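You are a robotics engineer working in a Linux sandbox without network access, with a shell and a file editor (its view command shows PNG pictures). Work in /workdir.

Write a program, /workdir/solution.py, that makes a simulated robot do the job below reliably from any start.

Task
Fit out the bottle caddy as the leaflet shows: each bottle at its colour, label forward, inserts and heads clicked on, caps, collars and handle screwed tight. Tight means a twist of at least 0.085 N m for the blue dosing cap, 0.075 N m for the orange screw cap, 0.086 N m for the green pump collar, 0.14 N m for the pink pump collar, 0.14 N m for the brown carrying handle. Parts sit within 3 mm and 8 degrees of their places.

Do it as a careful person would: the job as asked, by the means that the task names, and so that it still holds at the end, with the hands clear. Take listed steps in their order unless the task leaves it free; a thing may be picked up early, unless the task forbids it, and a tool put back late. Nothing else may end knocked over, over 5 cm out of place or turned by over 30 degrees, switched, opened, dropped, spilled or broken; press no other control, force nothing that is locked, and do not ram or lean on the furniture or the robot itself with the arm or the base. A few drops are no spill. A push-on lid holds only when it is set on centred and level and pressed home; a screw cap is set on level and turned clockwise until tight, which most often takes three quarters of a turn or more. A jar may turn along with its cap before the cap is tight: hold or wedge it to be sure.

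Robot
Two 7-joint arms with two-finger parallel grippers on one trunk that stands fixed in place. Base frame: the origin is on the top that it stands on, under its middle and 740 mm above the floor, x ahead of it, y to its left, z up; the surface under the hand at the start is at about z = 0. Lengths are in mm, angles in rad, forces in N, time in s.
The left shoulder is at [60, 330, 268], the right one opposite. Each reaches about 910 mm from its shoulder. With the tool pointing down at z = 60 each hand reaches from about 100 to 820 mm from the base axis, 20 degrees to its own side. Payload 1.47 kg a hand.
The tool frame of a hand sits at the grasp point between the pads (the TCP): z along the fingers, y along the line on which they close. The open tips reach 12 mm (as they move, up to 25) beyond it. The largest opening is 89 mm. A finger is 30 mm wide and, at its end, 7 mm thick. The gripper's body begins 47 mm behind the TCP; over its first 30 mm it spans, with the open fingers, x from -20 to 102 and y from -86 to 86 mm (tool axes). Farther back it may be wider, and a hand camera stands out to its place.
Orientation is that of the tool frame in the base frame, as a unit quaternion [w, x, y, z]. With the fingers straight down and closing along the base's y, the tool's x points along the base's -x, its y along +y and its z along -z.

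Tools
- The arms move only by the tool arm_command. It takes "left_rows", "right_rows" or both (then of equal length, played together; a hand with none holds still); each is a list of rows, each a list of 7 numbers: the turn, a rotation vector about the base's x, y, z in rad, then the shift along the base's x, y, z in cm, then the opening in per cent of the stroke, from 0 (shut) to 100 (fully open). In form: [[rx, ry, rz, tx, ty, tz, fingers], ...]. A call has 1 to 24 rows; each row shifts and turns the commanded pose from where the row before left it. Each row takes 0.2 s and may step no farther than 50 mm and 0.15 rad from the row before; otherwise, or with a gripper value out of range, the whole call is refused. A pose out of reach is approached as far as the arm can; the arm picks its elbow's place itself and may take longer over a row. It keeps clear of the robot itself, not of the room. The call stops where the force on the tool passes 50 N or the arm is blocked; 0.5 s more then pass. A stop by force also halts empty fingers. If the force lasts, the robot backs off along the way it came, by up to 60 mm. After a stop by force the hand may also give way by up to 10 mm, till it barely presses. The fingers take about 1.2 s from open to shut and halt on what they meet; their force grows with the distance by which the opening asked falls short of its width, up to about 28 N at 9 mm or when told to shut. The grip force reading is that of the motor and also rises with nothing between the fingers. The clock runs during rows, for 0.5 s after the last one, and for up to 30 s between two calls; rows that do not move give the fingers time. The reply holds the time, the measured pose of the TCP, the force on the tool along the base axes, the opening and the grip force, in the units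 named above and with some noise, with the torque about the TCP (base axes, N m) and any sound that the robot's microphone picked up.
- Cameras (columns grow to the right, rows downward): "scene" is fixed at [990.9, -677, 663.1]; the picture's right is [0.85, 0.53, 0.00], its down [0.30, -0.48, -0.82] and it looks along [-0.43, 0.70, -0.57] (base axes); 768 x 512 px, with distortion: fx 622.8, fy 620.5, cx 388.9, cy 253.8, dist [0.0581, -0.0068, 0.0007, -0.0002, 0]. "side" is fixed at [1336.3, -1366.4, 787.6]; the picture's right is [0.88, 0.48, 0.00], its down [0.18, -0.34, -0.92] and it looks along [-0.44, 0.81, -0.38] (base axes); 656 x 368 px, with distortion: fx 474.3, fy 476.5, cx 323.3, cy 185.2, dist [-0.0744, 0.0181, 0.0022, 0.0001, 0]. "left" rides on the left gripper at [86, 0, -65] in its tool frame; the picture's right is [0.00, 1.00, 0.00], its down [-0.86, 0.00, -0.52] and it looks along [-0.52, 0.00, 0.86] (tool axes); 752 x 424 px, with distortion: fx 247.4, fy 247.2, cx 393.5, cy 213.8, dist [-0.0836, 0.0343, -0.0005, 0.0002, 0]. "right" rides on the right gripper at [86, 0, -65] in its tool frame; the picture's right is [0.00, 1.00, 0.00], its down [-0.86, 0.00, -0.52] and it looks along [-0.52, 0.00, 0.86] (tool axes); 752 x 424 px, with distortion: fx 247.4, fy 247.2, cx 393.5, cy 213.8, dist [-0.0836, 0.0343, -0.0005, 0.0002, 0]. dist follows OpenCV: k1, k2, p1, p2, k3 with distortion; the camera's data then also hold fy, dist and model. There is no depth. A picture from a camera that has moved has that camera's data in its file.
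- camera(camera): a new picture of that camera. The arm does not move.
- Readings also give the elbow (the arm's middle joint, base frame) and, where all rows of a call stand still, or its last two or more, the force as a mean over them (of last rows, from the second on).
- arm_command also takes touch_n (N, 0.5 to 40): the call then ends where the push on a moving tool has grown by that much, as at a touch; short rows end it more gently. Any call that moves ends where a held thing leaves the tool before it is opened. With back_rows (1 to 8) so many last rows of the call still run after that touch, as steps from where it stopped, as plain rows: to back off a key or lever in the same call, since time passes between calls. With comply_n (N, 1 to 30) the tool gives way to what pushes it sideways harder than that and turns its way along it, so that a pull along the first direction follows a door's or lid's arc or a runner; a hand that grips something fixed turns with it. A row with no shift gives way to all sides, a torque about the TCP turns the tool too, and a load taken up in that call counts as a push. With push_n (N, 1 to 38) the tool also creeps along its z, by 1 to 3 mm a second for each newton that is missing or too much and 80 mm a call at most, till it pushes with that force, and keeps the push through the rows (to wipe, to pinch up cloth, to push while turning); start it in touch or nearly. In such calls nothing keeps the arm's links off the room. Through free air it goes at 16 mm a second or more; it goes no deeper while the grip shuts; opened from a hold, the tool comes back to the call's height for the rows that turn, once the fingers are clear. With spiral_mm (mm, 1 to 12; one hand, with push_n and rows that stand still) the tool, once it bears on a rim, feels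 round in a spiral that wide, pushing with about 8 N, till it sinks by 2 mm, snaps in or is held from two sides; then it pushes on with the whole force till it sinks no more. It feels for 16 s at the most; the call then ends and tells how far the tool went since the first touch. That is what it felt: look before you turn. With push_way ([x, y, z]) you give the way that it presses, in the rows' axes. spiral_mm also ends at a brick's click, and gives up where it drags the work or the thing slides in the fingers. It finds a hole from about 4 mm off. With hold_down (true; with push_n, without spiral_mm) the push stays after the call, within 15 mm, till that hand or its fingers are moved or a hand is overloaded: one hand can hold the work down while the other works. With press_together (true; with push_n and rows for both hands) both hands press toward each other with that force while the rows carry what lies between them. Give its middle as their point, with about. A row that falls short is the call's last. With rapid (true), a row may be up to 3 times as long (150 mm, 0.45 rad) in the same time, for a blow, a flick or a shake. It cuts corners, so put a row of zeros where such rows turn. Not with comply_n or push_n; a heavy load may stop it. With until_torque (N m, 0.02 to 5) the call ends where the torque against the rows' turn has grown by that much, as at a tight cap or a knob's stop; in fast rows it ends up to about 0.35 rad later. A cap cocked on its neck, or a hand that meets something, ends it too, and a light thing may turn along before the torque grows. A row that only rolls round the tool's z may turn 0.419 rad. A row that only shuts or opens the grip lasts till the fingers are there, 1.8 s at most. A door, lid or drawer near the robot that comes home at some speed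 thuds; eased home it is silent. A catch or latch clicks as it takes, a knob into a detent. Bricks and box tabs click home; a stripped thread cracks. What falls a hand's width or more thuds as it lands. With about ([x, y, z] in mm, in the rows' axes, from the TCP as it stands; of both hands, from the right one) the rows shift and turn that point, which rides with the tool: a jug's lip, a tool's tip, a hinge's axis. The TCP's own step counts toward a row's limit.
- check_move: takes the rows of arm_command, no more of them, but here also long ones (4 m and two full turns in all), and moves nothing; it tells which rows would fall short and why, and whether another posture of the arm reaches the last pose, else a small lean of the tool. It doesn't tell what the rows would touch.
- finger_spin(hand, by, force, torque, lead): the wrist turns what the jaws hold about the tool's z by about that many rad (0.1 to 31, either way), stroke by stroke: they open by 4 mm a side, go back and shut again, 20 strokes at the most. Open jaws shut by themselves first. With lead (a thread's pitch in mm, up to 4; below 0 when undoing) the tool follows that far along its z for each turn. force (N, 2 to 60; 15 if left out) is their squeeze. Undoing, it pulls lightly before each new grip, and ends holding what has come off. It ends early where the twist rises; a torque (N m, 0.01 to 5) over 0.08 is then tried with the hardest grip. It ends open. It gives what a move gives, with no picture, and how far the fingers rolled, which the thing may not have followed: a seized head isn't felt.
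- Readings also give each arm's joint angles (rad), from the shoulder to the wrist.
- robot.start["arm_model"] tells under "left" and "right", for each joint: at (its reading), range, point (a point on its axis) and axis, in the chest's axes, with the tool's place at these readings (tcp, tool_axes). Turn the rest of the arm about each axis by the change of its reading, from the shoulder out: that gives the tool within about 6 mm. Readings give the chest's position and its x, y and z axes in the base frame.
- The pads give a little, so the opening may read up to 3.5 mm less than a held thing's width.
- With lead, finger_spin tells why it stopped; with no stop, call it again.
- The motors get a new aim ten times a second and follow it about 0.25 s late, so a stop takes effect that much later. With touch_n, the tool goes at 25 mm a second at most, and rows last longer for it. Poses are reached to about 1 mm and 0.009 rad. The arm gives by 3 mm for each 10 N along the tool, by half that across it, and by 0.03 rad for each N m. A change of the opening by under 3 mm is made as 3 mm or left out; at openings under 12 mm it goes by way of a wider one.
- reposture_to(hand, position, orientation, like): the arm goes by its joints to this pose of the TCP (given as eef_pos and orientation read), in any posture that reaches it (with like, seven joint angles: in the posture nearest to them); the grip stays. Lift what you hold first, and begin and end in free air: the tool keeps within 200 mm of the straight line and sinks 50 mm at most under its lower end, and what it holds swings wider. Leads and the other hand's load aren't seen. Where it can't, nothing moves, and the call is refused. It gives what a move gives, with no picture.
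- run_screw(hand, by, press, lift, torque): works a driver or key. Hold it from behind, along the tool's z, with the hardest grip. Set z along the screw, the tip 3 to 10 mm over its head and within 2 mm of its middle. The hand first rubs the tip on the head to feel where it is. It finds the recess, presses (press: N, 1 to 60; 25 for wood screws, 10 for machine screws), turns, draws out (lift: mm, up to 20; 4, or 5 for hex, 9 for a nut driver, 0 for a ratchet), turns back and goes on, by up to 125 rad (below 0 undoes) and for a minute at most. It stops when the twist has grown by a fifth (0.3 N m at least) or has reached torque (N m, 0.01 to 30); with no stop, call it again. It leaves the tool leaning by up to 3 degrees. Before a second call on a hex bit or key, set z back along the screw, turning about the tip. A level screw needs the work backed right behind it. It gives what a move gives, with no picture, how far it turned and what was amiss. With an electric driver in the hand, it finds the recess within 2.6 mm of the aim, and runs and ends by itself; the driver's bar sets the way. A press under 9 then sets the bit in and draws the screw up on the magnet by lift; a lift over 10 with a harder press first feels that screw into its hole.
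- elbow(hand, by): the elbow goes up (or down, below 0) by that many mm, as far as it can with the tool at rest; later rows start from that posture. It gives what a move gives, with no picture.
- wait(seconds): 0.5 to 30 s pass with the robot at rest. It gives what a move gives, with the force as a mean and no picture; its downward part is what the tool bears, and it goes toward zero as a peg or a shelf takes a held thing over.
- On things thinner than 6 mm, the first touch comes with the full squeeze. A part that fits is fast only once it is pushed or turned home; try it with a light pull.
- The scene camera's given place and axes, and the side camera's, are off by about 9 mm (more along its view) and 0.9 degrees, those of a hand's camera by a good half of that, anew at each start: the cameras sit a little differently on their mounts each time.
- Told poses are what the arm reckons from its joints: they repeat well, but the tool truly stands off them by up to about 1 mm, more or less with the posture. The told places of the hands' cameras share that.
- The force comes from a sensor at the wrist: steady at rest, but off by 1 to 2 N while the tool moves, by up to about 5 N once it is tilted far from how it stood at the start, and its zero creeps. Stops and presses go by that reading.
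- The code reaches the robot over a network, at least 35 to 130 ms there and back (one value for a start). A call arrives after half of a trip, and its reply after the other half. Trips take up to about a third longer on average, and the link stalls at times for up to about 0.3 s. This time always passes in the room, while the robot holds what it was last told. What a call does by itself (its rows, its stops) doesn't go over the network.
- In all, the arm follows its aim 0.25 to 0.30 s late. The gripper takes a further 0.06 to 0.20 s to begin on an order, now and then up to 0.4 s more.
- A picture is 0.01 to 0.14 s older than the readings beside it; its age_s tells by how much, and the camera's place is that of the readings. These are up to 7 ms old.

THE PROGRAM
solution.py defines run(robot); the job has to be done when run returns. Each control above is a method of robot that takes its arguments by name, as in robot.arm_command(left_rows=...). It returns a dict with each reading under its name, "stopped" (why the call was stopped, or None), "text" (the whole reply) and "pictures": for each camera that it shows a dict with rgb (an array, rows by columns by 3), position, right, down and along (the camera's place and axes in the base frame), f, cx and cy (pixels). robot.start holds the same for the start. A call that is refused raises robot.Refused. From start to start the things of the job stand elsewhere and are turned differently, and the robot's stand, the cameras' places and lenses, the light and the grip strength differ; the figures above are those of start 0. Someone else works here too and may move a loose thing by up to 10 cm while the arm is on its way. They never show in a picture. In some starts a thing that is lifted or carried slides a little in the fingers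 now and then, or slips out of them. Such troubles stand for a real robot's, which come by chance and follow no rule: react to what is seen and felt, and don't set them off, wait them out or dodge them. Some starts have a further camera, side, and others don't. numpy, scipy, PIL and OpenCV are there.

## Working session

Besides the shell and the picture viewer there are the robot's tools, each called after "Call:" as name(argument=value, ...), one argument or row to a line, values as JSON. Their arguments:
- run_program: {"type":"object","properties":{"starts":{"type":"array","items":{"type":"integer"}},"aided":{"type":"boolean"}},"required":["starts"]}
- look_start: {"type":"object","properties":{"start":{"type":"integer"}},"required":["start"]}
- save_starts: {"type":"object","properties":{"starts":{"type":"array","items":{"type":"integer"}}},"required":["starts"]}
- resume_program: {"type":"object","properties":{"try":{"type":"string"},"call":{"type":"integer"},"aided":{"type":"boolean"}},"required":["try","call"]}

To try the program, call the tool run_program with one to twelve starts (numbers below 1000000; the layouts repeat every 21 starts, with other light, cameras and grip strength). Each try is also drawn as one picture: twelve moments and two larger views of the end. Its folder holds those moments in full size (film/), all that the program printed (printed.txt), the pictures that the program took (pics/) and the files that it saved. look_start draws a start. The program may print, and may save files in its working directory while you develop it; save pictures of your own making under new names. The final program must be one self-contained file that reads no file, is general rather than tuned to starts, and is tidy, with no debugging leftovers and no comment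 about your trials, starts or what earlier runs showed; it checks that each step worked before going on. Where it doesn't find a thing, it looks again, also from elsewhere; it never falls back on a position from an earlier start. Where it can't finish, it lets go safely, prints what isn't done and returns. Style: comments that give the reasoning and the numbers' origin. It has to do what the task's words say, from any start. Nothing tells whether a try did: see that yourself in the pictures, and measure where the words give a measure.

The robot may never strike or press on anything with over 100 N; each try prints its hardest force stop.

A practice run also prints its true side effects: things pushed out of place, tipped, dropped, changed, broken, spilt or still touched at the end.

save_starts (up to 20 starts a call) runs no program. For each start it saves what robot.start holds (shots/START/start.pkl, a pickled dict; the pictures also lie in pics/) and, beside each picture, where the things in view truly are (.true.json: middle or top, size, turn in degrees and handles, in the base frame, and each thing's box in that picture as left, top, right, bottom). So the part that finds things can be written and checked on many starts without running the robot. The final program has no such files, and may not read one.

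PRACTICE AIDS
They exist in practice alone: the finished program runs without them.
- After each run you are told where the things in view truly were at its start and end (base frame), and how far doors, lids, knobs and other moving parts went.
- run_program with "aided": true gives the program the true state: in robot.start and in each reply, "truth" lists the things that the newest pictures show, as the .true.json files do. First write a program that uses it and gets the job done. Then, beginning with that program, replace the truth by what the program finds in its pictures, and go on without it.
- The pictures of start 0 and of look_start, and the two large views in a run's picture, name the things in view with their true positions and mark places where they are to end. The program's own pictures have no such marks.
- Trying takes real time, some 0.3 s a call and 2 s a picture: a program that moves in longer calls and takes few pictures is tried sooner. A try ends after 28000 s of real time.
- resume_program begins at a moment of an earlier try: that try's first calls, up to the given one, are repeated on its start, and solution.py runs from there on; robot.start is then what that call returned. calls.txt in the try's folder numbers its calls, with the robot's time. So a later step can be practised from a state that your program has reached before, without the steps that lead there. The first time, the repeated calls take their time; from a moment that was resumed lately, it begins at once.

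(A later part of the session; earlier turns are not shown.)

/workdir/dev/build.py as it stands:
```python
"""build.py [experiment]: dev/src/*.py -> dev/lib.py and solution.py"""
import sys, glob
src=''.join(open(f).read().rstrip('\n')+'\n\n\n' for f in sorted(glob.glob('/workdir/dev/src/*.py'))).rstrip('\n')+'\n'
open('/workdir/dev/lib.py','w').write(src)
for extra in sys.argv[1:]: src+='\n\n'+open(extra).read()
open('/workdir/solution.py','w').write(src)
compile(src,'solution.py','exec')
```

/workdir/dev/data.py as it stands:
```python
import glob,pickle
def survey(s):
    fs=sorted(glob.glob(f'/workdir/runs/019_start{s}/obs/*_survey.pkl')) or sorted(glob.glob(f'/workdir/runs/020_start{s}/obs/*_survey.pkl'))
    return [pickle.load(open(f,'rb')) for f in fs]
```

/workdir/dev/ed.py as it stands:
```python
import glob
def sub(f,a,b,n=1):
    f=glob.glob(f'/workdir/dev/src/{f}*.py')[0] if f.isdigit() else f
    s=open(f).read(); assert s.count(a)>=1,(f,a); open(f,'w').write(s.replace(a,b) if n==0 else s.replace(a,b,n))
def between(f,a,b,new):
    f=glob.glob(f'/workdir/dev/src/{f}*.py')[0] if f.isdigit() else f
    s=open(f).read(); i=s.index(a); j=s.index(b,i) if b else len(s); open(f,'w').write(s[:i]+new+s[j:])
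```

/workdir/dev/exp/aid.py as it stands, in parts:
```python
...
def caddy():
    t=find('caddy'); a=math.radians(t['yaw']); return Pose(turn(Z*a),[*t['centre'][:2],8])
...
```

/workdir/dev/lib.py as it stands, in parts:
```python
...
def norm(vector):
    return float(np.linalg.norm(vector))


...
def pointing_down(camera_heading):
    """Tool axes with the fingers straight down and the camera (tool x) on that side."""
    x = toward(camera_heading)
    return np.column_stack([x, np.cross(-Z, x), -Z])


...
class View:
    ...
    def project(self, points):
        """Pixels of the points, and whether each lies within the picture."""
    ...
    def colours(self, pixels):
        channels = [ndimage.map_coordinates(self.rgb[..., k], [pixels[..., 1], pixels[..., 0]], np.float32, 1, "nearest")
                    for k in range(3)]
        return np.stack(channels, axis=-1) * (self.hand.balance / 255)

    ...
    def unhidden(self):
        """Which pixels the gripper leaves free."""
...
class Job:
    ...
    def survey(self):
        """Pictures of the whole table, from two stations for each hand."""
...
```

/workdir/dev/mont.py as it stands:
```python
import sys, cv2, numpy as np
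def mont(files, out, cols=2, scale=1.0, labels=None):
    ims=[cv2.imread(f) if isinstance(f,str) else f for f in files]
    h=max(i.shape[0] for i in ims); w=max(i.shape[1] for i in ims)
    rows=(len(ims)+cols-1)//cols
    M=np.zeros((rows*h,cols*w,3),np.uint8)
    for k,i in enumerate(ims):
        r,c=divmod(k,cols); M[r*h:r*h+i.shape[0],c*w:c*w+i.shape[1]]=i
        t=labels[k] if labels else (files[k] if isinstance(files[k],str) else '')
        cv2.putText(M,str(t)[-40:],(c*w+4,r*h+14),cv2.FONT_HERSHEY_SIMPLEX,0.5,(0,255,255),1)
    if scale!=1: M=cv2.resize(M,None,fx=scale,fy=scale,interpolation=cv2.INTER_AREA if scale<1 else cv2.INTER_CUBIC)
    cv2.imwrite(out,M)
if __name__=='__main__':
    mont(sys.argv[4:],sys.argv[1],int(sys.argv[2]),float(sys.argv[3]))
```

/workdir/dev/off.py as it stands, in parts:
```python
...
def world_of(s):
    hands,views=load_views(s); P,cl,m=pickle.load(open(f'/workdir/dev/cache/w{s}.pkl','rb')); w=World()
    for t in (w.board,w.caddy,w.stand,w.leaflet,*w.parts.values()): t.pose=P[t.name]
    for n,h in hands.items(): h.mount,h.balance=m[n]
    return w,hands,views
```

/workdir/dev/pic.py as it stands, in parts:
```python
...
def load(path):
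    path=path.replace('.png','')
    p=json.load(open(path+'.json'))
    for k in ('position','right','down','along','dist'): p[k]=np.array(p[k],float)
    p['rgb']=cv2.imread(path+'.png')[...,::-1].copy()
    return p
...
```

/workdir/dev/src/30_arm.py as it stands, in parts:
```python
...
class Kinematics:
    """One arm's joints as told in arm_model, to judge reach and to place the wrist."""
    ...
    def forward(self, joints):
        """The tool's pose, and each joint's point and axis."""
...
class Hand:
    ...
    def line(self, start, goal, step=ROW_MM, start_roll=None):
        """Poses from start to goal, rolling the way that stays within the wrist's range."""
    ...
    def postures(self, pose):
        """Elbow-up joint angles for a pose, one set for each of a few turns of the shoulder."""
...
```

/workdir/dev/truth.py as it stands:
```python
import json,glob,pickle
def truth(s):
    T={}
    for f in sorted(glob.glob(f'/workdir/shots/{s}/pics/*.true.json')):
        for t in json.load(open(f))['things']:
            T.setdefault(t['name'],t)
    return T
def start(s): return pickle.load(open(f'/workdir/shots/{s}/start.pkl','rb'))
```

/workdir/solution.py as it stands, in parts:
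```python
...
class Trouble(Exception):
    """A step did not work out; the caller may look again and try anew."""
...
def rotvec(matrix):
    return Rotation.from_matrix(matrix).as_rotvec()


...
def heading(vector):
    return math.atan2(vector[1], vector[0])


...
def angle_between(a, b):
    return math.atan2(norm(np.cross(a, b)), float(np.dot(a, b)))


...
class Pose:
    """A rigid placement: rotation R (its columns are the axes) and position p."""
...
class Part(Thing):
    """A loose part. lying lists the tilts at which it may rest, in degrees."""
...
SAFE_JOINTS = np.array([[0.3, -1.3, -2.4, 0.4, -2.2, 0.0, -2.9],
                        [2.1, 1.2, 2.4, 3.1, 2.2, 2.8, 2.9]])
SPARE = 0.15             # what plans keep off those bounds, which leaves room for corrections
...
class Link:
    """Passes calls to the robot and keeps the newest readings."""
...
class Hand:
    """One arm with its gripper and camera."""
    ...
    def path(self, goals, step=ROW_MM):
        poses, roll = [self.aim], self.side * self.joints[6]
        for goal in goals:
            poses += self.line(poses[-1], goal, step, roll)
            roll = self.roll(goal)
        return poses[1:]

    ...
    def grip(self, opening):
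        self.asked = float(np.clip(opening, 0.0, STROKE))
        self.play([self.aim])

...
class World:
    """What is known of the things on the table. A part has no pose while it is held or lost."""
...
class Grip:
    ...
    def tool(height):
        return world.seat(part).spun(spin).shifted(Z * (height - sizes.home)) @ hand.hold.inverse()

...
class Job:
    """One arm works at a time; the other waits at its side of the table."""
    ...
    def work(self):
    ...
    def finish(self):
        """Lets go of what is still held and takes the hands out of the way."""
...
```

```bash
cd /workdir; cat > dev/exp/hook.py <<'EOF'
# ---- development hooks ----
import os, pickle, time, traceback, resource, builtins
np.set_printoptions(precision=1, suppress=True, linewidth=220)
_log = open('log.txt', 'w', buffering=1); _obs = open('obs.pkl', 'wb'); _S = dict(n=0, t=0.0, job=None, truth={}, depth=0)
_NAMES={'brown handle':'brown carrying handle','blue cap':'blue dosing cap','orange cap':'orange screw cap','pink collar':'pink pump collar','green collar':'green pump collar','pink pump':'thick foam pump','green pump':'thin spray pump','pink head':'pink foam head','green head':'green spray head','blue insert':'pale blue pour spout','orange insert':'pale orange dropper plug','caddy':'wooden bottle caddy'}
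def _p(tag, *a): builtins.print(tag, _S['n'], '%.0fs' % _S['t'], *a, file=_log)
def print(*a): _p('!!', *a); _S['last'] = a
def _ps(P): return 'None' if P is None else '%s t%.1f y%.1f' % (P.p, np.degrees(P.tilt), np.degrees(heading(P.R[:, 0])))
_call = Link.call
def _call2(self, name, **k):
    _S['n'] += 1
    r = _call(self, name, **k); _S['t'] = r['time']
    for t in r.get('truth') or []: _S['truth'][t['name']] = dict(t, n=_S['n'])
    h = k.get('hand') or k.get('camera') or ('left' if 'left_rows' in k else 'right')
    rows = k.get(h + '_rows'); opts = {a: b for a, b in k.items() if not a.endswith('rows') and a not in ('hand', 'camera', 'position', 'orientation', 'like')}
    heard = [l for l in r['text'].split('\n') if 'heard' in l or 'reach' in l]
    if name == 'camera': _p('. ', 'camera', h)
    else: _p('. ', h[0], name[:3], len(rows or []), opts or '', np.array(r[h + '_eef_pos']), 'F', np.array(r[h + '_force']), 'Tz%.3f o%.1f j1 %.2f j7 %.2f' % (r[h + '_torque'][2], r[h + '_opening'], r[h + '_joint angles'][0], r[h + '_joint angles'][6]), (r['stopped'] or '')[:150], *heard)
    return r
Link.call = _call2
def _state():
    j = _S['job']; w = j.world
    return dict(n=_S['n'], poses={t.name: t.pose and (t.pose.R, t.pose.p) for t in (w.board, w.caddy, w.stand, w.leaflet, *w.parts.values())}, fitted=[p.name for p in w.fitted],
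                last={p.name: p.last_place for p in w.parts.values()},
                hands={h.name: dict(mount=(h.mount.R, h.mount.p), balance=h.balance, opening=h.opening, asked=h.asked, load=h.load and h.load.name, hold=h.hold and (h.hold.R, h.hold.p), aim=(h.aim.R, h.aim.p), offset=(h.offset.R, h.offset.p), parked=h.parked, joints=h.joints) for h in j.hands})
_look = Hand.look
def _look2(self):
    v = _look(self); pickle.dump(dict(_state(), kind='view', hand=self.name, tool=(v.tool.R, v.tool.p), truth={k: t for k, t in _S['truth'].items() if t['n'] == _S['n']}), _obs); _obs.flush(); return v
Hand.look = _look2
def _err(part, pose=None):
    pose = pose or part.pose; t = _S['truth'].get(_NAMES.get(part.name, part.name))
    if pose is None or t is None: return ''
    return 'err%s t%.0f/%.0f y%.0f/%.0f age%d' % (pose((part.shape.low + part.shape.high) / 2) - t['centre'], np.degrees(pose.tilt), t['tilt'], np.degrees(heading(pose.R[:, 1])), t['yaw'], _S['n'] - t['n'])
def _trace(owner, name, after=None):
    f = owner[name] if isinstance(owner, dict) else getattr(owner, name)
    def g(*a, **k):
        names = [x.name for x in a if isinstance(x, (Thing, Hand))]
        if after is None: _p('> ', name, *names)
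        r = f(*a, **k)
        if after: _p('< ', name, *names, after(r, *a))
        return r
    owner.__setitem__(name, g) if isinstance(owner, dict) else setattr(owner, name, g)
for _n in 'pick set_down place press screw square_bottle fasten let_go'.split(): _trace(globals(), _n)
for _n in 'survey review examine shift free_up put_aside recover'.split(): _trace(Job, _n)
_trace(Hand, 'reset_elbow')
_trace(globals(), 'look_over', lambda r, h, w, p: '%.1f %.1f lean %.1f turn %.1f ' % (r[0], r[1], np.degrees(r[2]), np.degrees(r[3])) + _err(p))
_trace(globals(), 'see_load', lambda r, h, w, v: 'd%s r%s ' % (r.p - h.hold.p, np.degrees(rotvec(r.R @ h.hold.R.T))) + _err(h.load, h.pose @ h.hold))
_trace(globals(), 'best_plan', lambda r, hs, p, *a: r and '%s lean %.0f>%.0f width %.0f open %.0f cpu %.0f' % (r.hand.name, np.degrees(angle_between((p.pose @ r.grip.tool).axis, -Z)), np.degrees(angle_between(r.end.axis, -Z)), r.grip.width, r.opening, time.process_time()))
_trace(Part, 'refit', lambda r, p, v, *a: '' if len(a) > 2 else '%.2f nv%d %s ' % (r, len(v), _ps(p.pose)) + _err(p))
_refit = Part.refit
_trace(Part, 'search', lambda r, p, *a: '%.2f %s ' % (r, _ps(p.pose)) + _err(p))
_trace(World, 'refit_caddy', lambda r, w, v: '%s %s ' % (r, _ps(w.caddy.pose)) + _err(w.caddy))
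_trace(World, 'refit_bottle', lambda r, w, b, v: '%.2f %s ' % (r, _ps(b.pose)) + _err(b))
_do = Job.do
def _do2(self, part):
    pickle.dump(dict(_state(), kind='do', part=part.name), _obs); _obs.flush(); _p('##', part.name, 'cpu %.0f' % time.process_time())
    if STOP_AT and part.kind == STOP_AT: raise Trouble('stop asked')
    return _do(self, part)
Job.do = _do2
def restore(job, s):
    w = job.world
    for t in (w.board, w.caddy, w.stand, w.leaflet, *w.parts.values()): t.pose = s['poses'][t.name] and Pose(*s['poses'][t.name])
    w.fitted = [w.parts[n] for n in s['fitted']]
    for p in w.parts.values(): p.last_place = s['last'][p.name]
    for h in job.hands:
        d = s['hands'][h.name]; h.mount, h.aim, h.offset = Pose(*d['mount']), Pose(*d['aim']), Pose(*d['offset']); h.balance, h.asked, h.parked = d['balance'], d['asked'], d['parked']
STOP_AT = None; RESUME = None
def run(robot):
    if RESUME:
        f = open('/workdir/runs/%s/obs.pkl' % RESUME[0], 'rb')
        while not ((s := pickle.load(f))['kind'] == 'do' and s['n'] == RESUME[1]): pass
        first = pickle.load(open('/workdir/runs/%s/first.pkl' % RESUME[0], 'rb'))
        robot.start.update({k: v for k, v in first.items() if k not in robot.start}); robot.start['pictures'] = first['pictures']
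        Job.unfold = lambda self: None; Job.survey0 = Job.survey; _S['n'] = RESUME[1]
        def once(self): Job.survey = Job.survey0
        Job.survey = once; World.read_survey = lambda self, v: restore(_S['job'], s)
    pickle.dump({k: (v if k != 'pictures' else {c: dict(p, rgb=None) for c, p in v.items()}) for k, v in robot.start.items()}, open('first.pkl', 'wb'))
    job = _S['job'] = Job(robot)
    try:
        try: job.work()
        except Trouble as trouble: print(f"Giving up: {trouble}.")
        job.finish()
    except Exception: print(traceback.format_exc())
    builtins.print(str(_S.get('last'))[-200:], 'cpu %.0f %dMB' % (time.process_time(), resource.getrusage(0).ru_maxrss / 1024))
EOF
python - <<'EOF'
import sys; sys.path.insert(0,'/workdir/dev')
from ed import *
sub('30','[2.1, 1.2, 2.4, 3.1, 2.2, 2.8, 2.9]','[2.1, 1.2, 2.4, 3.1, 2.2, 2.8, 2.9]')
EOF
python dev/build.py dev/exp/hook.py; grep -n "truth" runs/*/solution.py | head -3; python -c "
import pickle; s=pickle.load(open('shots/11/start.pkl','rb')); print(s.keys())"
```

```text
runs/005_start11/solution.py:5:    b=B(robot); b.T=robot.start['truth']
runs/006_start11/solution.py:5:    b=B(robot); b.T=robot.start['truth']
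runs/009_start11/solution.py:333:    for t in r['truth']: TT[t['name']]=t
dict_keys(['stopped', 'text', 'time', 'left_eef_pos', 'left_orientation', 'left_force', 'left_torque', 'left_opening', 'left_finger_force', 'left_joint angles', 'left_elbow', 'right_eef_pos', 'right_orientation', 'right_force', 'right_torque', 'right_opening', 'right_finger_force', 'right_joint angles', 'right_elbow', 'chest position', 'chest axes', 'pictures', 'arm_model'])
```

Call:
run_program(
  starts=[11,1,2],
  aided=true,
)

```text
start 11: the program ran to its end; ended at 12 s after 6 calls; force stops 0; side effects: none; picture: runs/021_start11/film.png
truly, at the start (base frame, mm): wooden bottle caddy middle [425.0, -70.0, 33.0], turned 90.0 degrees; blue bottle middle [385.0, -378.0, 58.0], turned -159.0 degrees; green bottle middle [509.0, -243.0, 58.0], turned 160.0 degrees; orange bottle middle [474.0, -391.0, 58.0], turned 78.0 degrees; pink bottle middle [424.0, -264.0, 58.0], turned -86.0 degrees; thin spray pump middle [400.0, 145.0, 71.0], turned 90.0 degrees; thick foam pump middle [449.0, 314.0, 20.0], turned -17.0 degrees; pale blue pour spout middle [629.0, -404.0, 19.0], turned 179.0 degrees; blue dosing cap middle [561.0, -395.0, 24.0], turned 71.0 degrees; pale orange dropper plug middle [505.0, -15.0, 17.0], turned 84.0 degrees; orange screw cap middle [542.0, -149.0, 22.0], turned 7.0 degrees; green pump collar middle [589.0, 76.0, 17.0], turned -34.0 degrees; green spray head middle [613.0, 241.0, 17.0], turned 150.0 degrees; pink pump collar middle [468.0, 174.0, 17.0], turned 9.0 degrees; pink foam head middle [523.0, 272.0, 17.0], turned 62.0 degrees; brown carrying handle middle [575.0, 25.0, 84.0], turned 90.0 degrees
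truly, at the end (base frame, mm): wooden bottle caddy middle [425.0, -70.0, 33.0], turned 90.0 degrees; blue bottle middle [385.0, -378.0, 58.0], turned -159.0 degrees; green bottle middle [509.0, -243.0, 58.0], turned 160.0 degrees; orange bottle middle [474.0, -391.0, 58.0], turned 78.0 degrees; pink bottle middle [424.0, -264.0, 58.0], turned -86.0 degrees; thin spray pump middle [400.0, 145.0, 71.0], turned 90.0 degrees; thick foam pump middle [449.0, 314.0, 20.0], turned -17.0 degrees; pale blue pour spout middle [629.0, -404.0, 19.0], turned 179.0 degrees; blue dosing cap middle [561.0, -395.0, 24.0], turned 71.0 degrees; pale orange dropper plug middle [505.0, -15.0, 17.0], turned 84.0 degrees; orange screw cap middle [542.0, -149.0, 22.0], turned 7.0 degrees; green pump collar middle [589.0, 76.0, 17.0], turned -34.0 degrees; green spray head middle [613.0, 241.0, 17.0], turned 150.0 degrees; pink pump collar middle [468.0, 174.0, 17.0], turned 9.0 degrees; pink foam head middle [523.0, 272.0, 17.0], turned 62.0 degrees; brown carrying handle middle [575.0, 25.0, 84.0], turned 90.0 degrees
done: blue bottle, green bottle, orange bottle, pink bottle, brown handle, blue cap, orange cap, pink collar, green collar, pink pump, green pump, pink head, green head, blue insert, orange insert.',) cpu 1 147MB

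start 1: the program ran to its end; ended at 13 s after 6 calls; force stops 0; side effects: none; picture: runs/021_start1/film.png
truly, at the start (base frame, mm): wooden bottle caddy middle [373.0, -74.0, 33.0], turned 97.0 degrees; blue bottle middle [321.0, -370.0, 58.0], turned 113.0 degrees; green bottle middle [486.0, -283.0, 58.0], turned 90.0 degrees; orange bottle middle [409.0, -451.0, 58.0], turned 112.0 degrees; pink bottle middle [386.0, -283.0, 58.0], turned 90.0 degrees; thin spray pump middle [385.0, 147.0, 71.0], turned 90.0 degrees; thick foam pump middle [504.0, 276.0, 21.0], turned -115.0 degrees; pale blue pour spout middle [613.0, -440.0, 19.0], turned -136.0 degrees; blue dosing cap middle [576.0, -355.0, 24.0], turned 90.0 degrees; pale orange dropper plug middle [481.0, -166.0, 17.0], turned 155.0 degrees; orange screw cap middle [576.0, -210.0, 22.0], turned 90.0 degrees; green pump collar middle [634.0, 67.0, 17.0], turned 77.0 degrees; green spray head middle [578.0, 186.0, 17.0], turned -148.0 degrees; pink pump collar middle [481.0, 94.0, 17.0], turned 101.0 degrees; pink foam head middle [524.0, 200.0, 17.0], turned 113.0 degrees; brown carrying handle middle [593.0, 8.0, 18.0], turned 78.0 degrees
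truly, at the end (base frame, mm): wooden bottle caddy middle [373.0, -74.0, 33.0], turned 97.0 degrees; blue bottle middle [321.0, -370.0, 58.0], turned 113.0 degrees; green bottle middle [486.0, -283.0, 58.0], turned 90.0 degrees; orange bottle middle [409.0, -451.0, 58.0], turned 112.0 degrees; pink bottle middle [386.0, -283.0, 58.0], turned 90.0 degrees; thin spray pump middle [385.0, 147.0, 71.0], turned 90.0 degrees; thick foam pump middle [504.0, 276.0, 21.0], turned -115.0 degrees; pale blue pour spout middle [613.0, -440.0, 19.0], turned -136.0 degrees; blue dosing cap middle [576.0, -355.0, 24.0], turned 90.0 degrees; pale orange dropper plug middle [481.0, -166.0, 17.0], turned 155.0 degrees; orange screw cap middle [576.0, -210.0, 22.0], turned 90.0 degrees; green pump collar middle [634.0, 67.0, 17.0], turned 77.0 degrees; green spray head middle [578.0, 186.0, 17.0], turned -148.0 degrees; pink pump collar middle [481.0, 94.0, 17.0], turned 101.0 degrees; pink foam head middle [524.0, 200.0, 17.0], turned 113.0 degrees; brown carrying handle middle [593.0, 8.0, 18.0], turned 78.0 degrees
done: blue bottle, green bottle, orange bottle, pink bottle, brown handle, blue cap, orange cap, pink collar, green collar, pink pump, green pump, pink head, green head, blue insert, orange insert.',) cpu 1 147MB

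start 2: the program ran to its end; ended at 13 s after 6 calls; force stops 0; side effects: none; picture: runs/021_start2/film.png
truly, at the start (base frame, mm): wooden bottle caddy middle [402.0, -83.0, 33.0], turned -100.0 degrees; blue bottle middle [402.0, -378.0, 58.0], turned 90.0 degrees; green bottle middle [526.0, -257.0, 58.0], turned 9.0 degrees; orange bottle middle [503.0, -417.0, 58.0], turned -73.0 degrees; pink bottle middle [388.0, -305.0, 58.0], turned 123.0 degrees; thin spray pump middle [405.0, 137.0, 71.0], turned 90.0 degrees; thick foam pump middle [482.0, 192.0, 20.0], turned -11.0 degrees; pale blue pour spout middle [647.0, -266.0, 19.0], turned -69.0 degrees; blue dosing cap middle [572.0, -388.0, 24.0], turned -50.0 degrees; pale orange dropper plug middle [583.0, -35.0, 17.0], turned -139.0 degrees; orange screw cap middle [550.0, -159.0, 22.0], turned -172.0 degrees; green pump collar middle [562.0, 171.0, 17.0], turned -5.0 degrees; green spray head middle [573.0, 289.0, 17.0], turned 121.0 degrees; pink pump collar middle [513.0, 78.0, 17.0], turned 160.0 degrees; pink foam head middle [517.0, 216.0, 17.0], turned 90.0 degrees; brown carrying handle middle [629.0, 14.0, 19.0], turned -82.0 degrees
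truly, at the end (base frame, mm): wooden bottle caddy middle [402.0, -83.0, 33.0], turned -100.0 degrees; blue bottle middle [402.0, -378.0, 58.0], turned 90.0 degrees; green bottle middle [526.0, -257.0, 58.0], turned 9.0 degrees; orange bottle middle [503.0, -417.0, 58.0], turned -73.0 degrees; pink bottle middle [388.0, -305.0, 58.0], turned 123.0 degrees; thin spray pump middle [405.0, 137.0, 71.0], turned 90.0 degrees; thick foam pump middle [482.0, 192.0, 20.0], turned -11.0 degrees; pale blue pour spout middle [647.0, -266.0, 19.0], turned -69.0 degrees; blue dosing cap middle [572.0, -388.0, 24.0], turned -50.0 degrees; pale orange dropper plug middle [583.0, -35.0, 17.0], turned -139.0 degrees; orange screw cap middle [550.0, -159.0, 22.0], turned -172.0 degrees; green pump collar middle [562.0, 171.0, 17.0], turned -5.0 degrees; green spray head middle [573.0, 289.0, 17.0], turned 121.0 degrees; pink pump collar middle [513.0, 78.0, 17.0], turned 160.0 degrees; pink foam head middle [517.0, 216.0, 17.0], turned 90.0 degrees; brown carrying handle middle [629.0, 14.0, 19.0], turned -82.0 degrees
done: blue bottle, green bottle, orange bottle, pink bottle, brown handle, blue cap, orange cap, pink collar, green collar, pink pump, green pump, pink head, green head, blue insert, orange insert.',) cpu 1 147MB
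```

```bash
cd /workdir; cut -c1-330 runs/021_start11/log.txt; cat runs/021_start11/calls.txt
```

```text
.  1 1s r arm 1  [ 361.7 -150.8  311.5] F [0.2 0.  0.2] Tz0.000 o88.8 j1 1.08 j7 -2.41 
.  2 5s r rep 0  [ 378.8 -519.3  280.2] F [ 0.1  0.2 -0.4] Tz-0.010 o88.8 j1 0.90 j7 0.64 
.  3 6s r arm 1  [ 379.  -519.6  280.2] F [ 0.   0.1 -0.4] Tz-0.010 o88.8 j1 0.90 j7 0.64 
.  4 7s l arm 1  [424.5 185.1 291.1] F [ 0.  -0.2 -0.1] Tz0.000 o88.8 j1 0.68 j7 -2.69 
.  5 11s l rep 0  [391.2 490.7 301.3] F [0.4 0.2 0.4] Tz0.010 o88.8 j1 0.86 j7 0.26 stopped (left hand): the arm was blocked (forearm on something outside); the commanded pose is now the measured one
!! 5 11s Giving up: the left arm stopped: stopped (left hand): the arm was blocked (forearm on something outside); the commanded pose is now the measured one.
.  6 12s l arm 3  [380.5 519.1 280. ] F [ 0.  -0.5  0.1] Tz0.010 o88.8 j1 0.77 j7 0.54 
!! 6 12s Not done: blue bottle, green bottle, orange bottle, pink bottle, brown handle, blue cap, orange cap, pink collar, green collar, pink pump, green pump, pink head, green head, blue insert, orange insert.
1 1.0 s arm_command
2 5.2 s reposture_to
3 6.1 s arm_command
4 6.9 s arm_command
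5 10.8 s reposture_to
6 12.1 s arm_command
```

View /workdir/runs/021_start11/film.png

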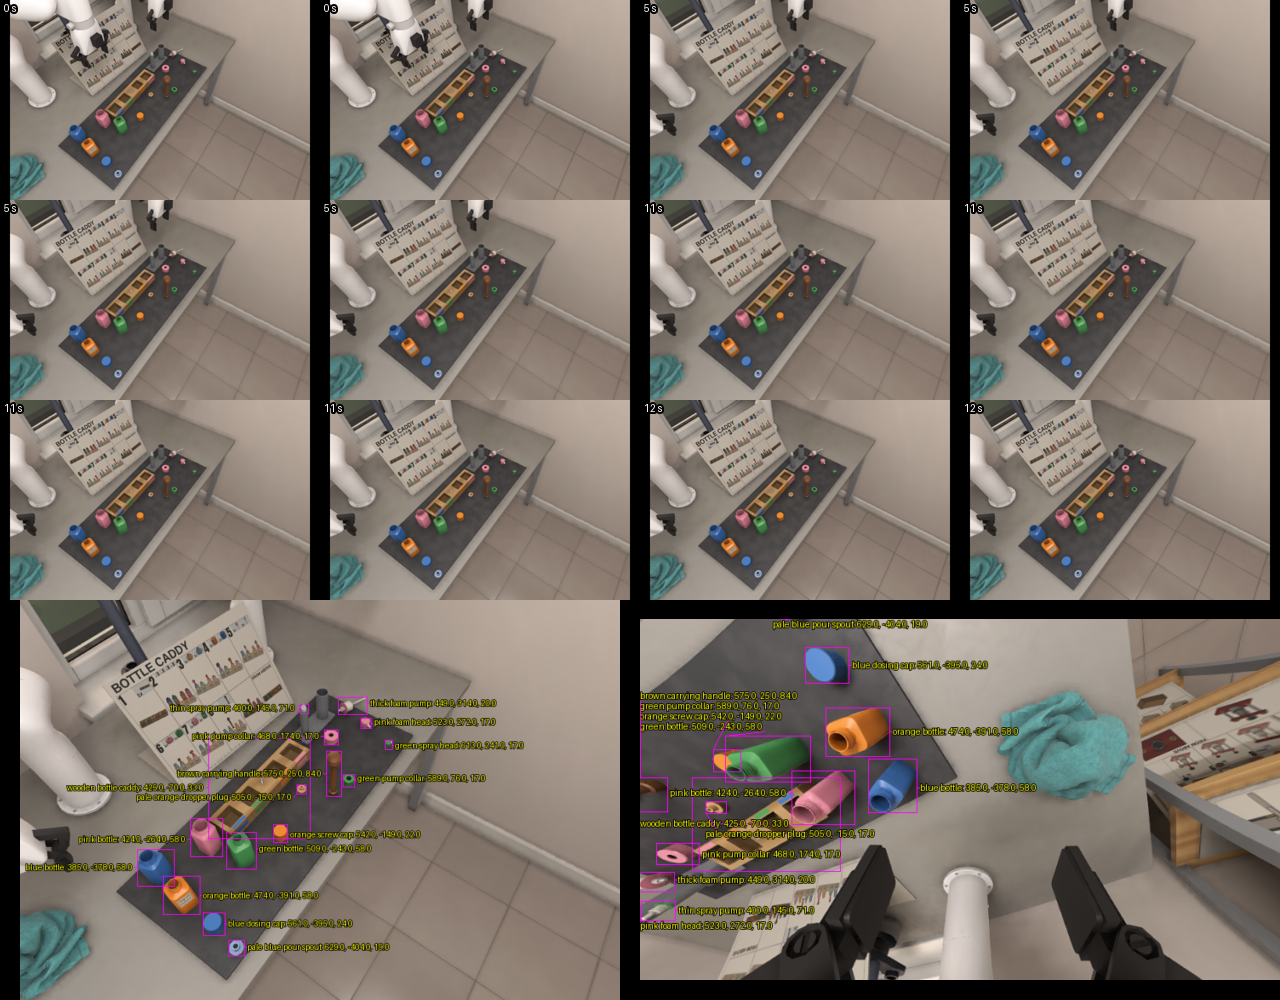

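```bash
cd /workdir; cut -c1-330 runs/021_start1/log.txt runs/021_start2/log.txt | grep -v "Not done"; cat runs/021_start11/printed.txt | tail -5 | cut -c1-400; cat dev/exp/survey2.py
```

```text
.  1 1s r arm 1  [ 415.3 -204.   280.6] F [0.2 0.  0. ] Tz0.000 o88.8 j1 1.39 j7 -2.42 
.  2 5s r rep 0  [ 379.6 -520.5  279.8] F [ 0.   0.4 -0.1] Tz0.010 o88.8 j1 0.90 j7 0.65 
.  3 6s r arm 1  [ 379.  -519.6  280.9] F [-0.1  0.1 -0.3] Tz0.000 o88.8 j1 0.90 j7 0.65 
.  4 7s l arm 1  [378.  101.5 356.2] F [0.1 0.  0.1] Tz0.000 o88.8 j1 0.70 j7 -2.51 
.  5 12s l rep 0  [388.4 494.4 305.4] F [-0.1  0.1 -0.1] Tz0.020 o88.8 j1 0.81 j7 0.36 stopped (left hand): the arm was blocked (forearm on something outside); the commanded pose is now the measured one
!! 5 12s Giving up: the left arm stopped: stopped (left hand): the arm was blocked (forearm on something outside); the commanded pose is now the measured one.
.  6 13s l arm 2  [379.8 519.6 278.8] F [-0.1  0.5 -0.2] Tz0.000 o88.8 j1 0.74 j7 0.52 
.  1 1s r arm 1  [ 437.8 -150.2  285.4] F [-0.2  0.   0.1] Tz0.000 o88.8 j1 1.45 j7 -2.47 
.  2 5s r rep 0  [ 378.6 -521.2  279.8] F [0. 0. 0.] Tz-0.010 o88.8 j1 0.90 j7 0.65 
.  3 6s r arm 1  [ 379.6 -520.1  279.9] F [0.  0.1 0. ] Tz0.000 o88.8 j1 0.90 j7 0.65 
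.  4 7s l arm 1  [372.5 122.5 329.2] F [ 0.1  0.  -0.1] Tz0.000 o88.8 j1 1.06 j7 -2.42 
.  5 12s l rep 0  [395.8 475.3 301.7] F [-0.1  0.1  0. ] Tz0.000 o88.8 j1 0.88 j7 0.26 stopped (left hand): the arm was blocked (forearm on something outside); the commanded pose is now the measured one
!! 5 12s Giving up: the left arm stopped: stopped (left hand): the arm was blocked (forearm on something outside); the commanded pose is now the measured one.
.  6 13s l arm 4  [380.6 520.8 279.4] F [0.1 0.4 0.3] Tz0.010 o88.8 j1 0.76 j7 0.53 
done: blue bottle, green bottle, orange bottle, pink bottle, brown handle, blue cap, orange cap, pink collar, green collar, pink pump, green pump, pink head, green head, blue insert, orange insert.',) cpu 1 147MB
class View:
    n=0
    def __init__(s,picture,hand,tool):
        View.n+=1
        p=dict(picture); p['cam']=hand.name; p['st']={k:v for k,v in hand.link.readings.items() if k not in('pictures','arm_model')}
        pickle.dump(p,open('obs/%03d_%s_survey.pkl'%(View.n,hand.name),'wb'))
def survey_poses(hand):
    for y,rolls in ((370,(-2.4,-0.8,0.8,2.4)),(125,(2.4,0.8,-0.8,-2.4))):
        centre=np.array([490,hand.side*y,230.])
        for r in rolls:
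            side=heading(centre-hand.shoulder)+hand.side*r
            yield Pose(pointing_down(side),centre+40*toward(side))
def run(robot):
    link=Link(robot); L,R=Hand(link,'left'),Hand(link,'right')
    def go(h,g):
        t=link.readings['time']; j=h.joints; h.prepare(g)
        if link.readings['time']>t: print('repost',h.name,j,h.joints,'%.1f'%(link.readings['time']-t),file=log)
        h.move(g)
    log=open('log.txt','w')
    def park(h): go(h,Pose(pointing_down(h.side*-2.0),[400,h.side*440,270]))
    park(L)
    for h in (R,L):
        for g in survey_poses(h):
            go(h,g); h.play([h.aim]); h.look()
        park(h)
    print([l for l in link.readings['text'].split('\n') if 'press' in l or 'lean' in l])
```

```bash
cd /workdir/dev; cat > /tmp/a.py <<'EOF'
from off import *
import json
for s in (11,1,2):
    st=pickle.load(open(f'/workdir/shots/{s}/start.pkl','rb')); 
    K=Kinematics(st,'left'); print(s,st['chest position'],'elbow',st['left_elbow'],K.forward(np.array(st['left_joint angles']))[1][[0,1,3,5]].tolist().__len__())
class L: pass
for s,p,j in ((11,[391.2,490.7,301.3],.86),):
    st=pickle.load(open(f'/workdir/shots/{s}/start.pkl','rb')); l=L(); l.robot=L(); l.robot.start=st; l.readings=st; h=Hand(l,'left')
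    P=Pose(pointing_down(0.5),[380,520,280])
    for J in h.postures(P): print(J,h.arm.forward(J)[1][3])
    print(h.arm.forward(np.array(st['left_joint angles']))[1])
# elbows in the survey runs
for s in range(21):
    try: v=survey(s)
    except: continue
    E={c:np.array([p['st'][c+'_elbow'] for p in v]) for c in('left','right')}
    if s<4: print(s,*[(E[c].min(0),E[c].max(0)) for c in E])
EOF
python /tmp/a.py 2>&1 | tail -30 || true; cp /tmp/a.py a_.py; python a_.py; rm a_.py; ls ../shots/*/pics/000_side.png | wc -l; python - <<'EOF'
import cv2,glob,numpy as np,os
ims=[cv2.imread(f'/workdir/shots/{s}/pics/000_side.png') for s in range(21) if os.path.exists(f'/workdir/shots/{s}/pics/000_side.png')]
print([s for s in range(21) if os.path.exists(f'/workdir/shots/{s}/pics/000_side.png')])
ims=ims[:6]; cv2.imwrite('/tmp/side.png',np.vstack([np.hstack(ims[i:i+2]) for i in range(0,6,2)]))
EOF
```

```text
Traceback (most recent call last):
  File "/tmp/a.py", line 1, in <module>
    from off import *
ModuleNotFoundError: No module named 'off'
11 [-0.1, 0.1, 268.0] elbow [38.0, 365.1, 563.0] 4
1 [-0.1, 0.2, 268.1] elbow [37.0, 354.0, 564.0] 4
2 [-0.1, 0.1, 267.9] elbow [45.9, 396.9, 558.1] 4
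[ 0.9  -0.93 -1.    2.19 -0.74  1.58  0.65] [-41.31 528.7  465.23]
[ 1.2   0.9  -2.15  2.19  0.72  1.56 -0.69] [177.58 148.87 472.77]
[ 0.65 -0.68 -0.92  2.22 -0.53  1.41  0.45] [-42.41 460.33 515.31]
[ 0.5  -0.58 -0.83  2.23 -0.43  1.35  0.36] [-36.66 427.15 532.29]
[[ 59.97 330.09 268.  ]
 [ 59.97 330.09 268.  ]
 [ -7.79 384.86 547.74]
 [ 38.42 365.06 562.81]
 [356.43 218.31 537.79]
 [356.43 218.31 537.79]
 [424.73 185.2  440.72]]
0 (array([-25.9, 286.9, 536.9]), array([137.1, 422.7, 564. ])) (array([ -21.9, -385.8,  548.9]), array([ 138.1, -287. ,  563.9]))
1 (array([-20. , 283.1, 551.1]), array([137.1, 377. , 564. ])) (array([ -22.8, -446. ,  542. ]), array([ 132.8, -281. ,  564. ]))
2 (array([-25.9, 283.9, 538.1]), array([139.3, 420.7, 564.1])) (array([ -23.9, -435. ,  546. ]), array([ 133.1, -281.1,  564.1]))
3 (array([-27. , 286.2, 534.9]), array([138.1, 428.8, 564. ])) (array([ -22. , -385.9,  548.9]), array([ 136.9, -286. ,  564. ]))
40
[0, 1, 2, 3, 4, 5, 6, 7, 8, 9, 10, 11, 12, 13, 14, 15, 16, 17, 18, 19, 20]
```

View /tmp/side.png

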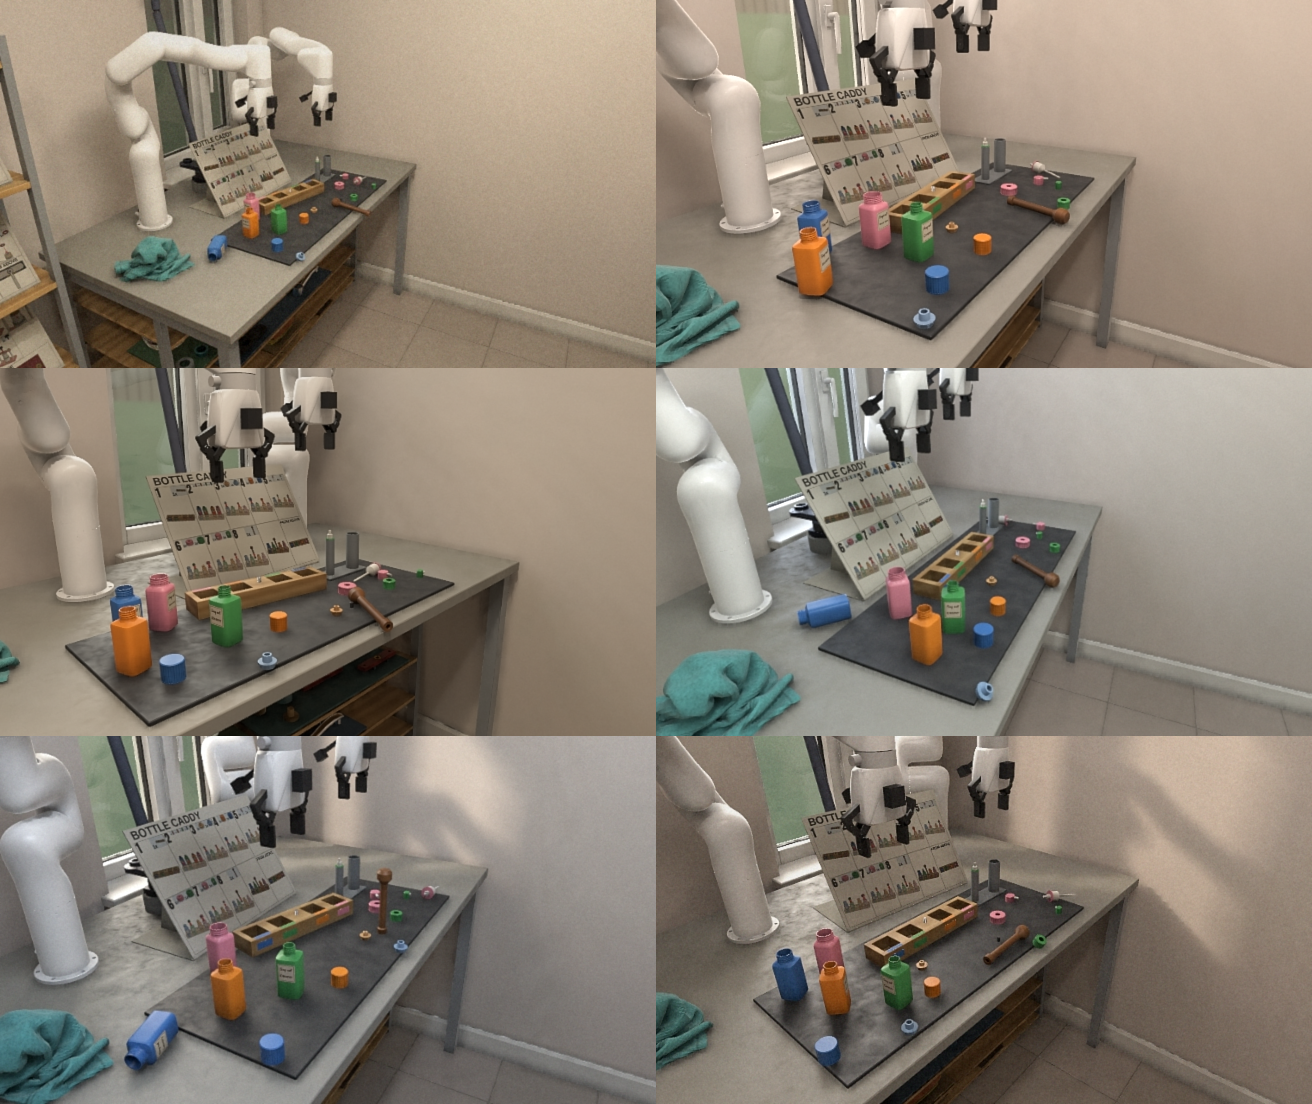

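```bash
cd /workdir/dev; cat > a_.py <<'EOF'
from off import *
def ray(s,u,v,z):
    p=pickle.load(open(f'/workdir/shots/{s}/start.pkl','rb'))['pictures']['side']
    K=np.array([[p['f'],0,p['cx']],[0,p['fy'],p['cy']],[0,0,1]]); x,y=cv2.undistortPoints(np.array([[[u,v]]],float),K,np.array(p['dist']))[0,0]
    d=np.array(p['right'])*x+np.array(p['down'])*y+np.array(p['along']); o=np.array(p['position']); return o+d*(z-o[2])/d[2]
for s,u,v in((0,417,163),(1,480,159),(2,519,195),(3,446,139),(4,488,133),(5,483,146)): print(s,'corner',ray(s,u,v,0))
print('near corner',ray(0,235,338,0),'back',ray(0,52,243,0))
for s,u,v in((0,640,366),(0,410,290),(1,640,366),(1,470,322),(3,650,338),(3,440,280)): print(s,'floor',ray(s,u,v,-740))
for s,u,v in((0,300,138),(1,300,135),(3,290,122),(0,120,215),(1,130,186),(2,130,190)): print(s,'edge',ray(s,u,v,0))
EOF
python a_.py; grep -h -i "blocked\|outside" ../runs/0*/printed.txt ../runs/0[01]*/log.txt | cut -c1-200 | sort | uniq -c | head; python - <<'EOF'
import pickle
s=pickle.load(open('/workdir/shots/11/start.pkl','rb')); print(s['arm_model']['left'])
EOF
```

```text
0 corner [689.58 767.92   0.  ]
1 corner [688.13 613.22   0.  ]
2 corner [713.17 558.45   0.  ]
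3 corner [688.54 712.83  -0.  ]
4 corner [699.25 725.9   -0.  ]
5 corner [680.9  596.37   0.  ]
near corner [ 701.53 -660.35    0.  ] back [-145.47 -595.52    0.  ]
0 floor [1821.14  704.88 -740.  ]
0 floor [ 705.49  777.71 -740.  ]
1 floor [1311.54  827.02 -740.  ]
1 floor [ 696.    797.07 -740.  ]
3 floor [1609.89  790.26 -740.  ]
3 floor [ 741.64  831.28 -740.  ]
0 edge [-30.02 848.34   0.  ]
1 edge [ -8.61 615.85   0.  ]
3 edge [ 32.96 673.83   0.  ]
0 edge [-115.85 -331.53    0.  ]
1 edge [ -72.7  -132.64    0.  ]
2 edge [ -97.46 -156.15    0.  ]
      1 <run_path>.Trouble: right arm stopped: stopped in row 17 (right hand): the arm was blocked (upper arm on something outside); the commanded pose is now the measured one
      1 ['the left upper arm leant on something, up to 125 N', 'hardest press of base, trunk or arm so far: 123 N', 'stops so far: 5', 'stopped in row 1 (left hand): the arm was blocked (upper arm on somethin
      1 ['the left upper arm leant on something, up to 52 N', 'hardest press of base, trunk or arm so far: 123 N', 'stops so far: 17', 'stopped in row 1 (left hand): the arm was blocked (upper arm on somethin
      1 ['the left upper arm leant on something, up to 54 N', 'hardest press of base, trunk or arm so far: 123 N', 'stops so far: 16', 'stopped in row 1 (left hand): the arm was blocked (upper arm on somethin
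      1 ['the left upper arm leant on something, up to 55 N', 'hardest press of base, trunk or arm so far: 123 N', 'stops so far: 19', 'stopped in row 1 (left hand): the arm was blocked (upper arm on somethin
      1 ['the left upper arm leant on something, up to 56 N', 'hardest press of base, trunk or arm so far: 123 N', 'stops so far: 18', 'stopped in row 1 (left hand): the arm was blocked (upper arm on somethin
      1 ['the left upper arm leant on something, up to 60 N', 'hardest press of base, trunk or arm so far: 123 N', 'stops so far: 10', 'stopped in row 1 (left hand): the arm was blocked (upper arm on somethin
      1 ['the left upper arm leant on something, up to 60 N', 'hardest press of base, trunk or arm so far: 123 N', 'stops so far: 11', 'stopped in row 1 (left hand): the arm was blocked (upper arm on somethin
      1 ['the left upper arm leant on something, up to 60 N', 'hardest press of base, trunk or arm so far: 123 N', 'stops so far: 12', 'stopped in row 1 (left hand): the arm was blocked (upper arm on somethin
      1 ['the left upper arm leant on something, up to 60 N', 'hardest press of base, trunk or arm so far: 123 N', 'stops so far: 13', 'stopped in row 1 (left hand): the arm was blocked (upper arm on somethin
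{'at': [0.67841, -0.30247, -0.26302, 2.15688, -0.08063, 1.2788, -2.69043], 'range': [[-3.05433, 3.05433], [-2.02458, 2.05949], [-3.05433, 3.05433], [-0.05236, 3.15905], [-3.05433, 3.05433], [-1.65806, 3.10669], [-3.05433, 3.05433]], 'point': [[60.0, 330.0, 0.0], [60.0, 330.0, 0.0], [-7.9, 384.8, 279.7], [38.3, 365.0, 294.8], [356.3, 218.2, 270.0], [356.3, 218.2, 270.0], [424.7, 185.1, 173.0]], 'axis': [[0.0, 0.0, -1.0], [0.6276, 0.7785, 0.0], [0.2319, -0.1869, -0.9546], [0.4129, 0.9075, -0.0774], [-0.8621, 0.4168, 0.2884], [0.4352, 0.9003, -0.0003], [0.0005, 0.0001, 1.0]], 'slides': [False, False, False, False, False, False, False], 'tcp': [424.6, 185.1, 23.2], 'tool_axes': [[-1.0, -0.0008, 0.0005], [-0.0008, 1.0, -0.0001], [-0.0005, -0.0001, -1.0]]}
```

```bash
cd /workdir/dev; cat > a_.py <<'EOF'
from off import *
rows=[]
for s in (11,2,0,4):
    w,hands,views=world_of(s); print(s,w.board.pose.p)
    g=np.indices((330,500,1)).reshape(3,-1).T*3.0+[-250,-700,0]
    g=g[:,[0,1,2]]
    best=np.full(len(g),1e9); im=np.zeros((len(g),3))
    for v in views:
        px,ok=v.project(g); ok&=v.unhidden()[np.clip(px[:,1].astype(int),0,423),np.clip(px[:,0].astype(int),0,751)]>0
        d=np.linalg.norm(g-v.pose.p,axis=1); u=ok&(d<best); best[u]=d[u]; im[u]=v.colours(px[u])
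    im=np.ascontiguousarray(np.clip(im.reshape(330,500,3)*300,0,255).astype(np.uint8)[...,::-1])
    for y in (-600,0,600,700): cv2.line(im,((y+700)//3,0),((y+700)//3,329),(0,0,255),1)
    cv2.line(im,(0,50),(499,50),(0,255,0),1)
    rows.append(im)
cv2.imwrite('/tmp/a.png',np.vstack([np.hstack(rows[:2]),np.hstack(rows[2:])]))
EOF
python a_.py
```

```text
11 [490.32 -69.    -0.  ]
2 [494.78 -76.93  -0.  ]
0 [488.11  58.15  -0.  ]
4 [490.13  29.94  -0.  ]
```

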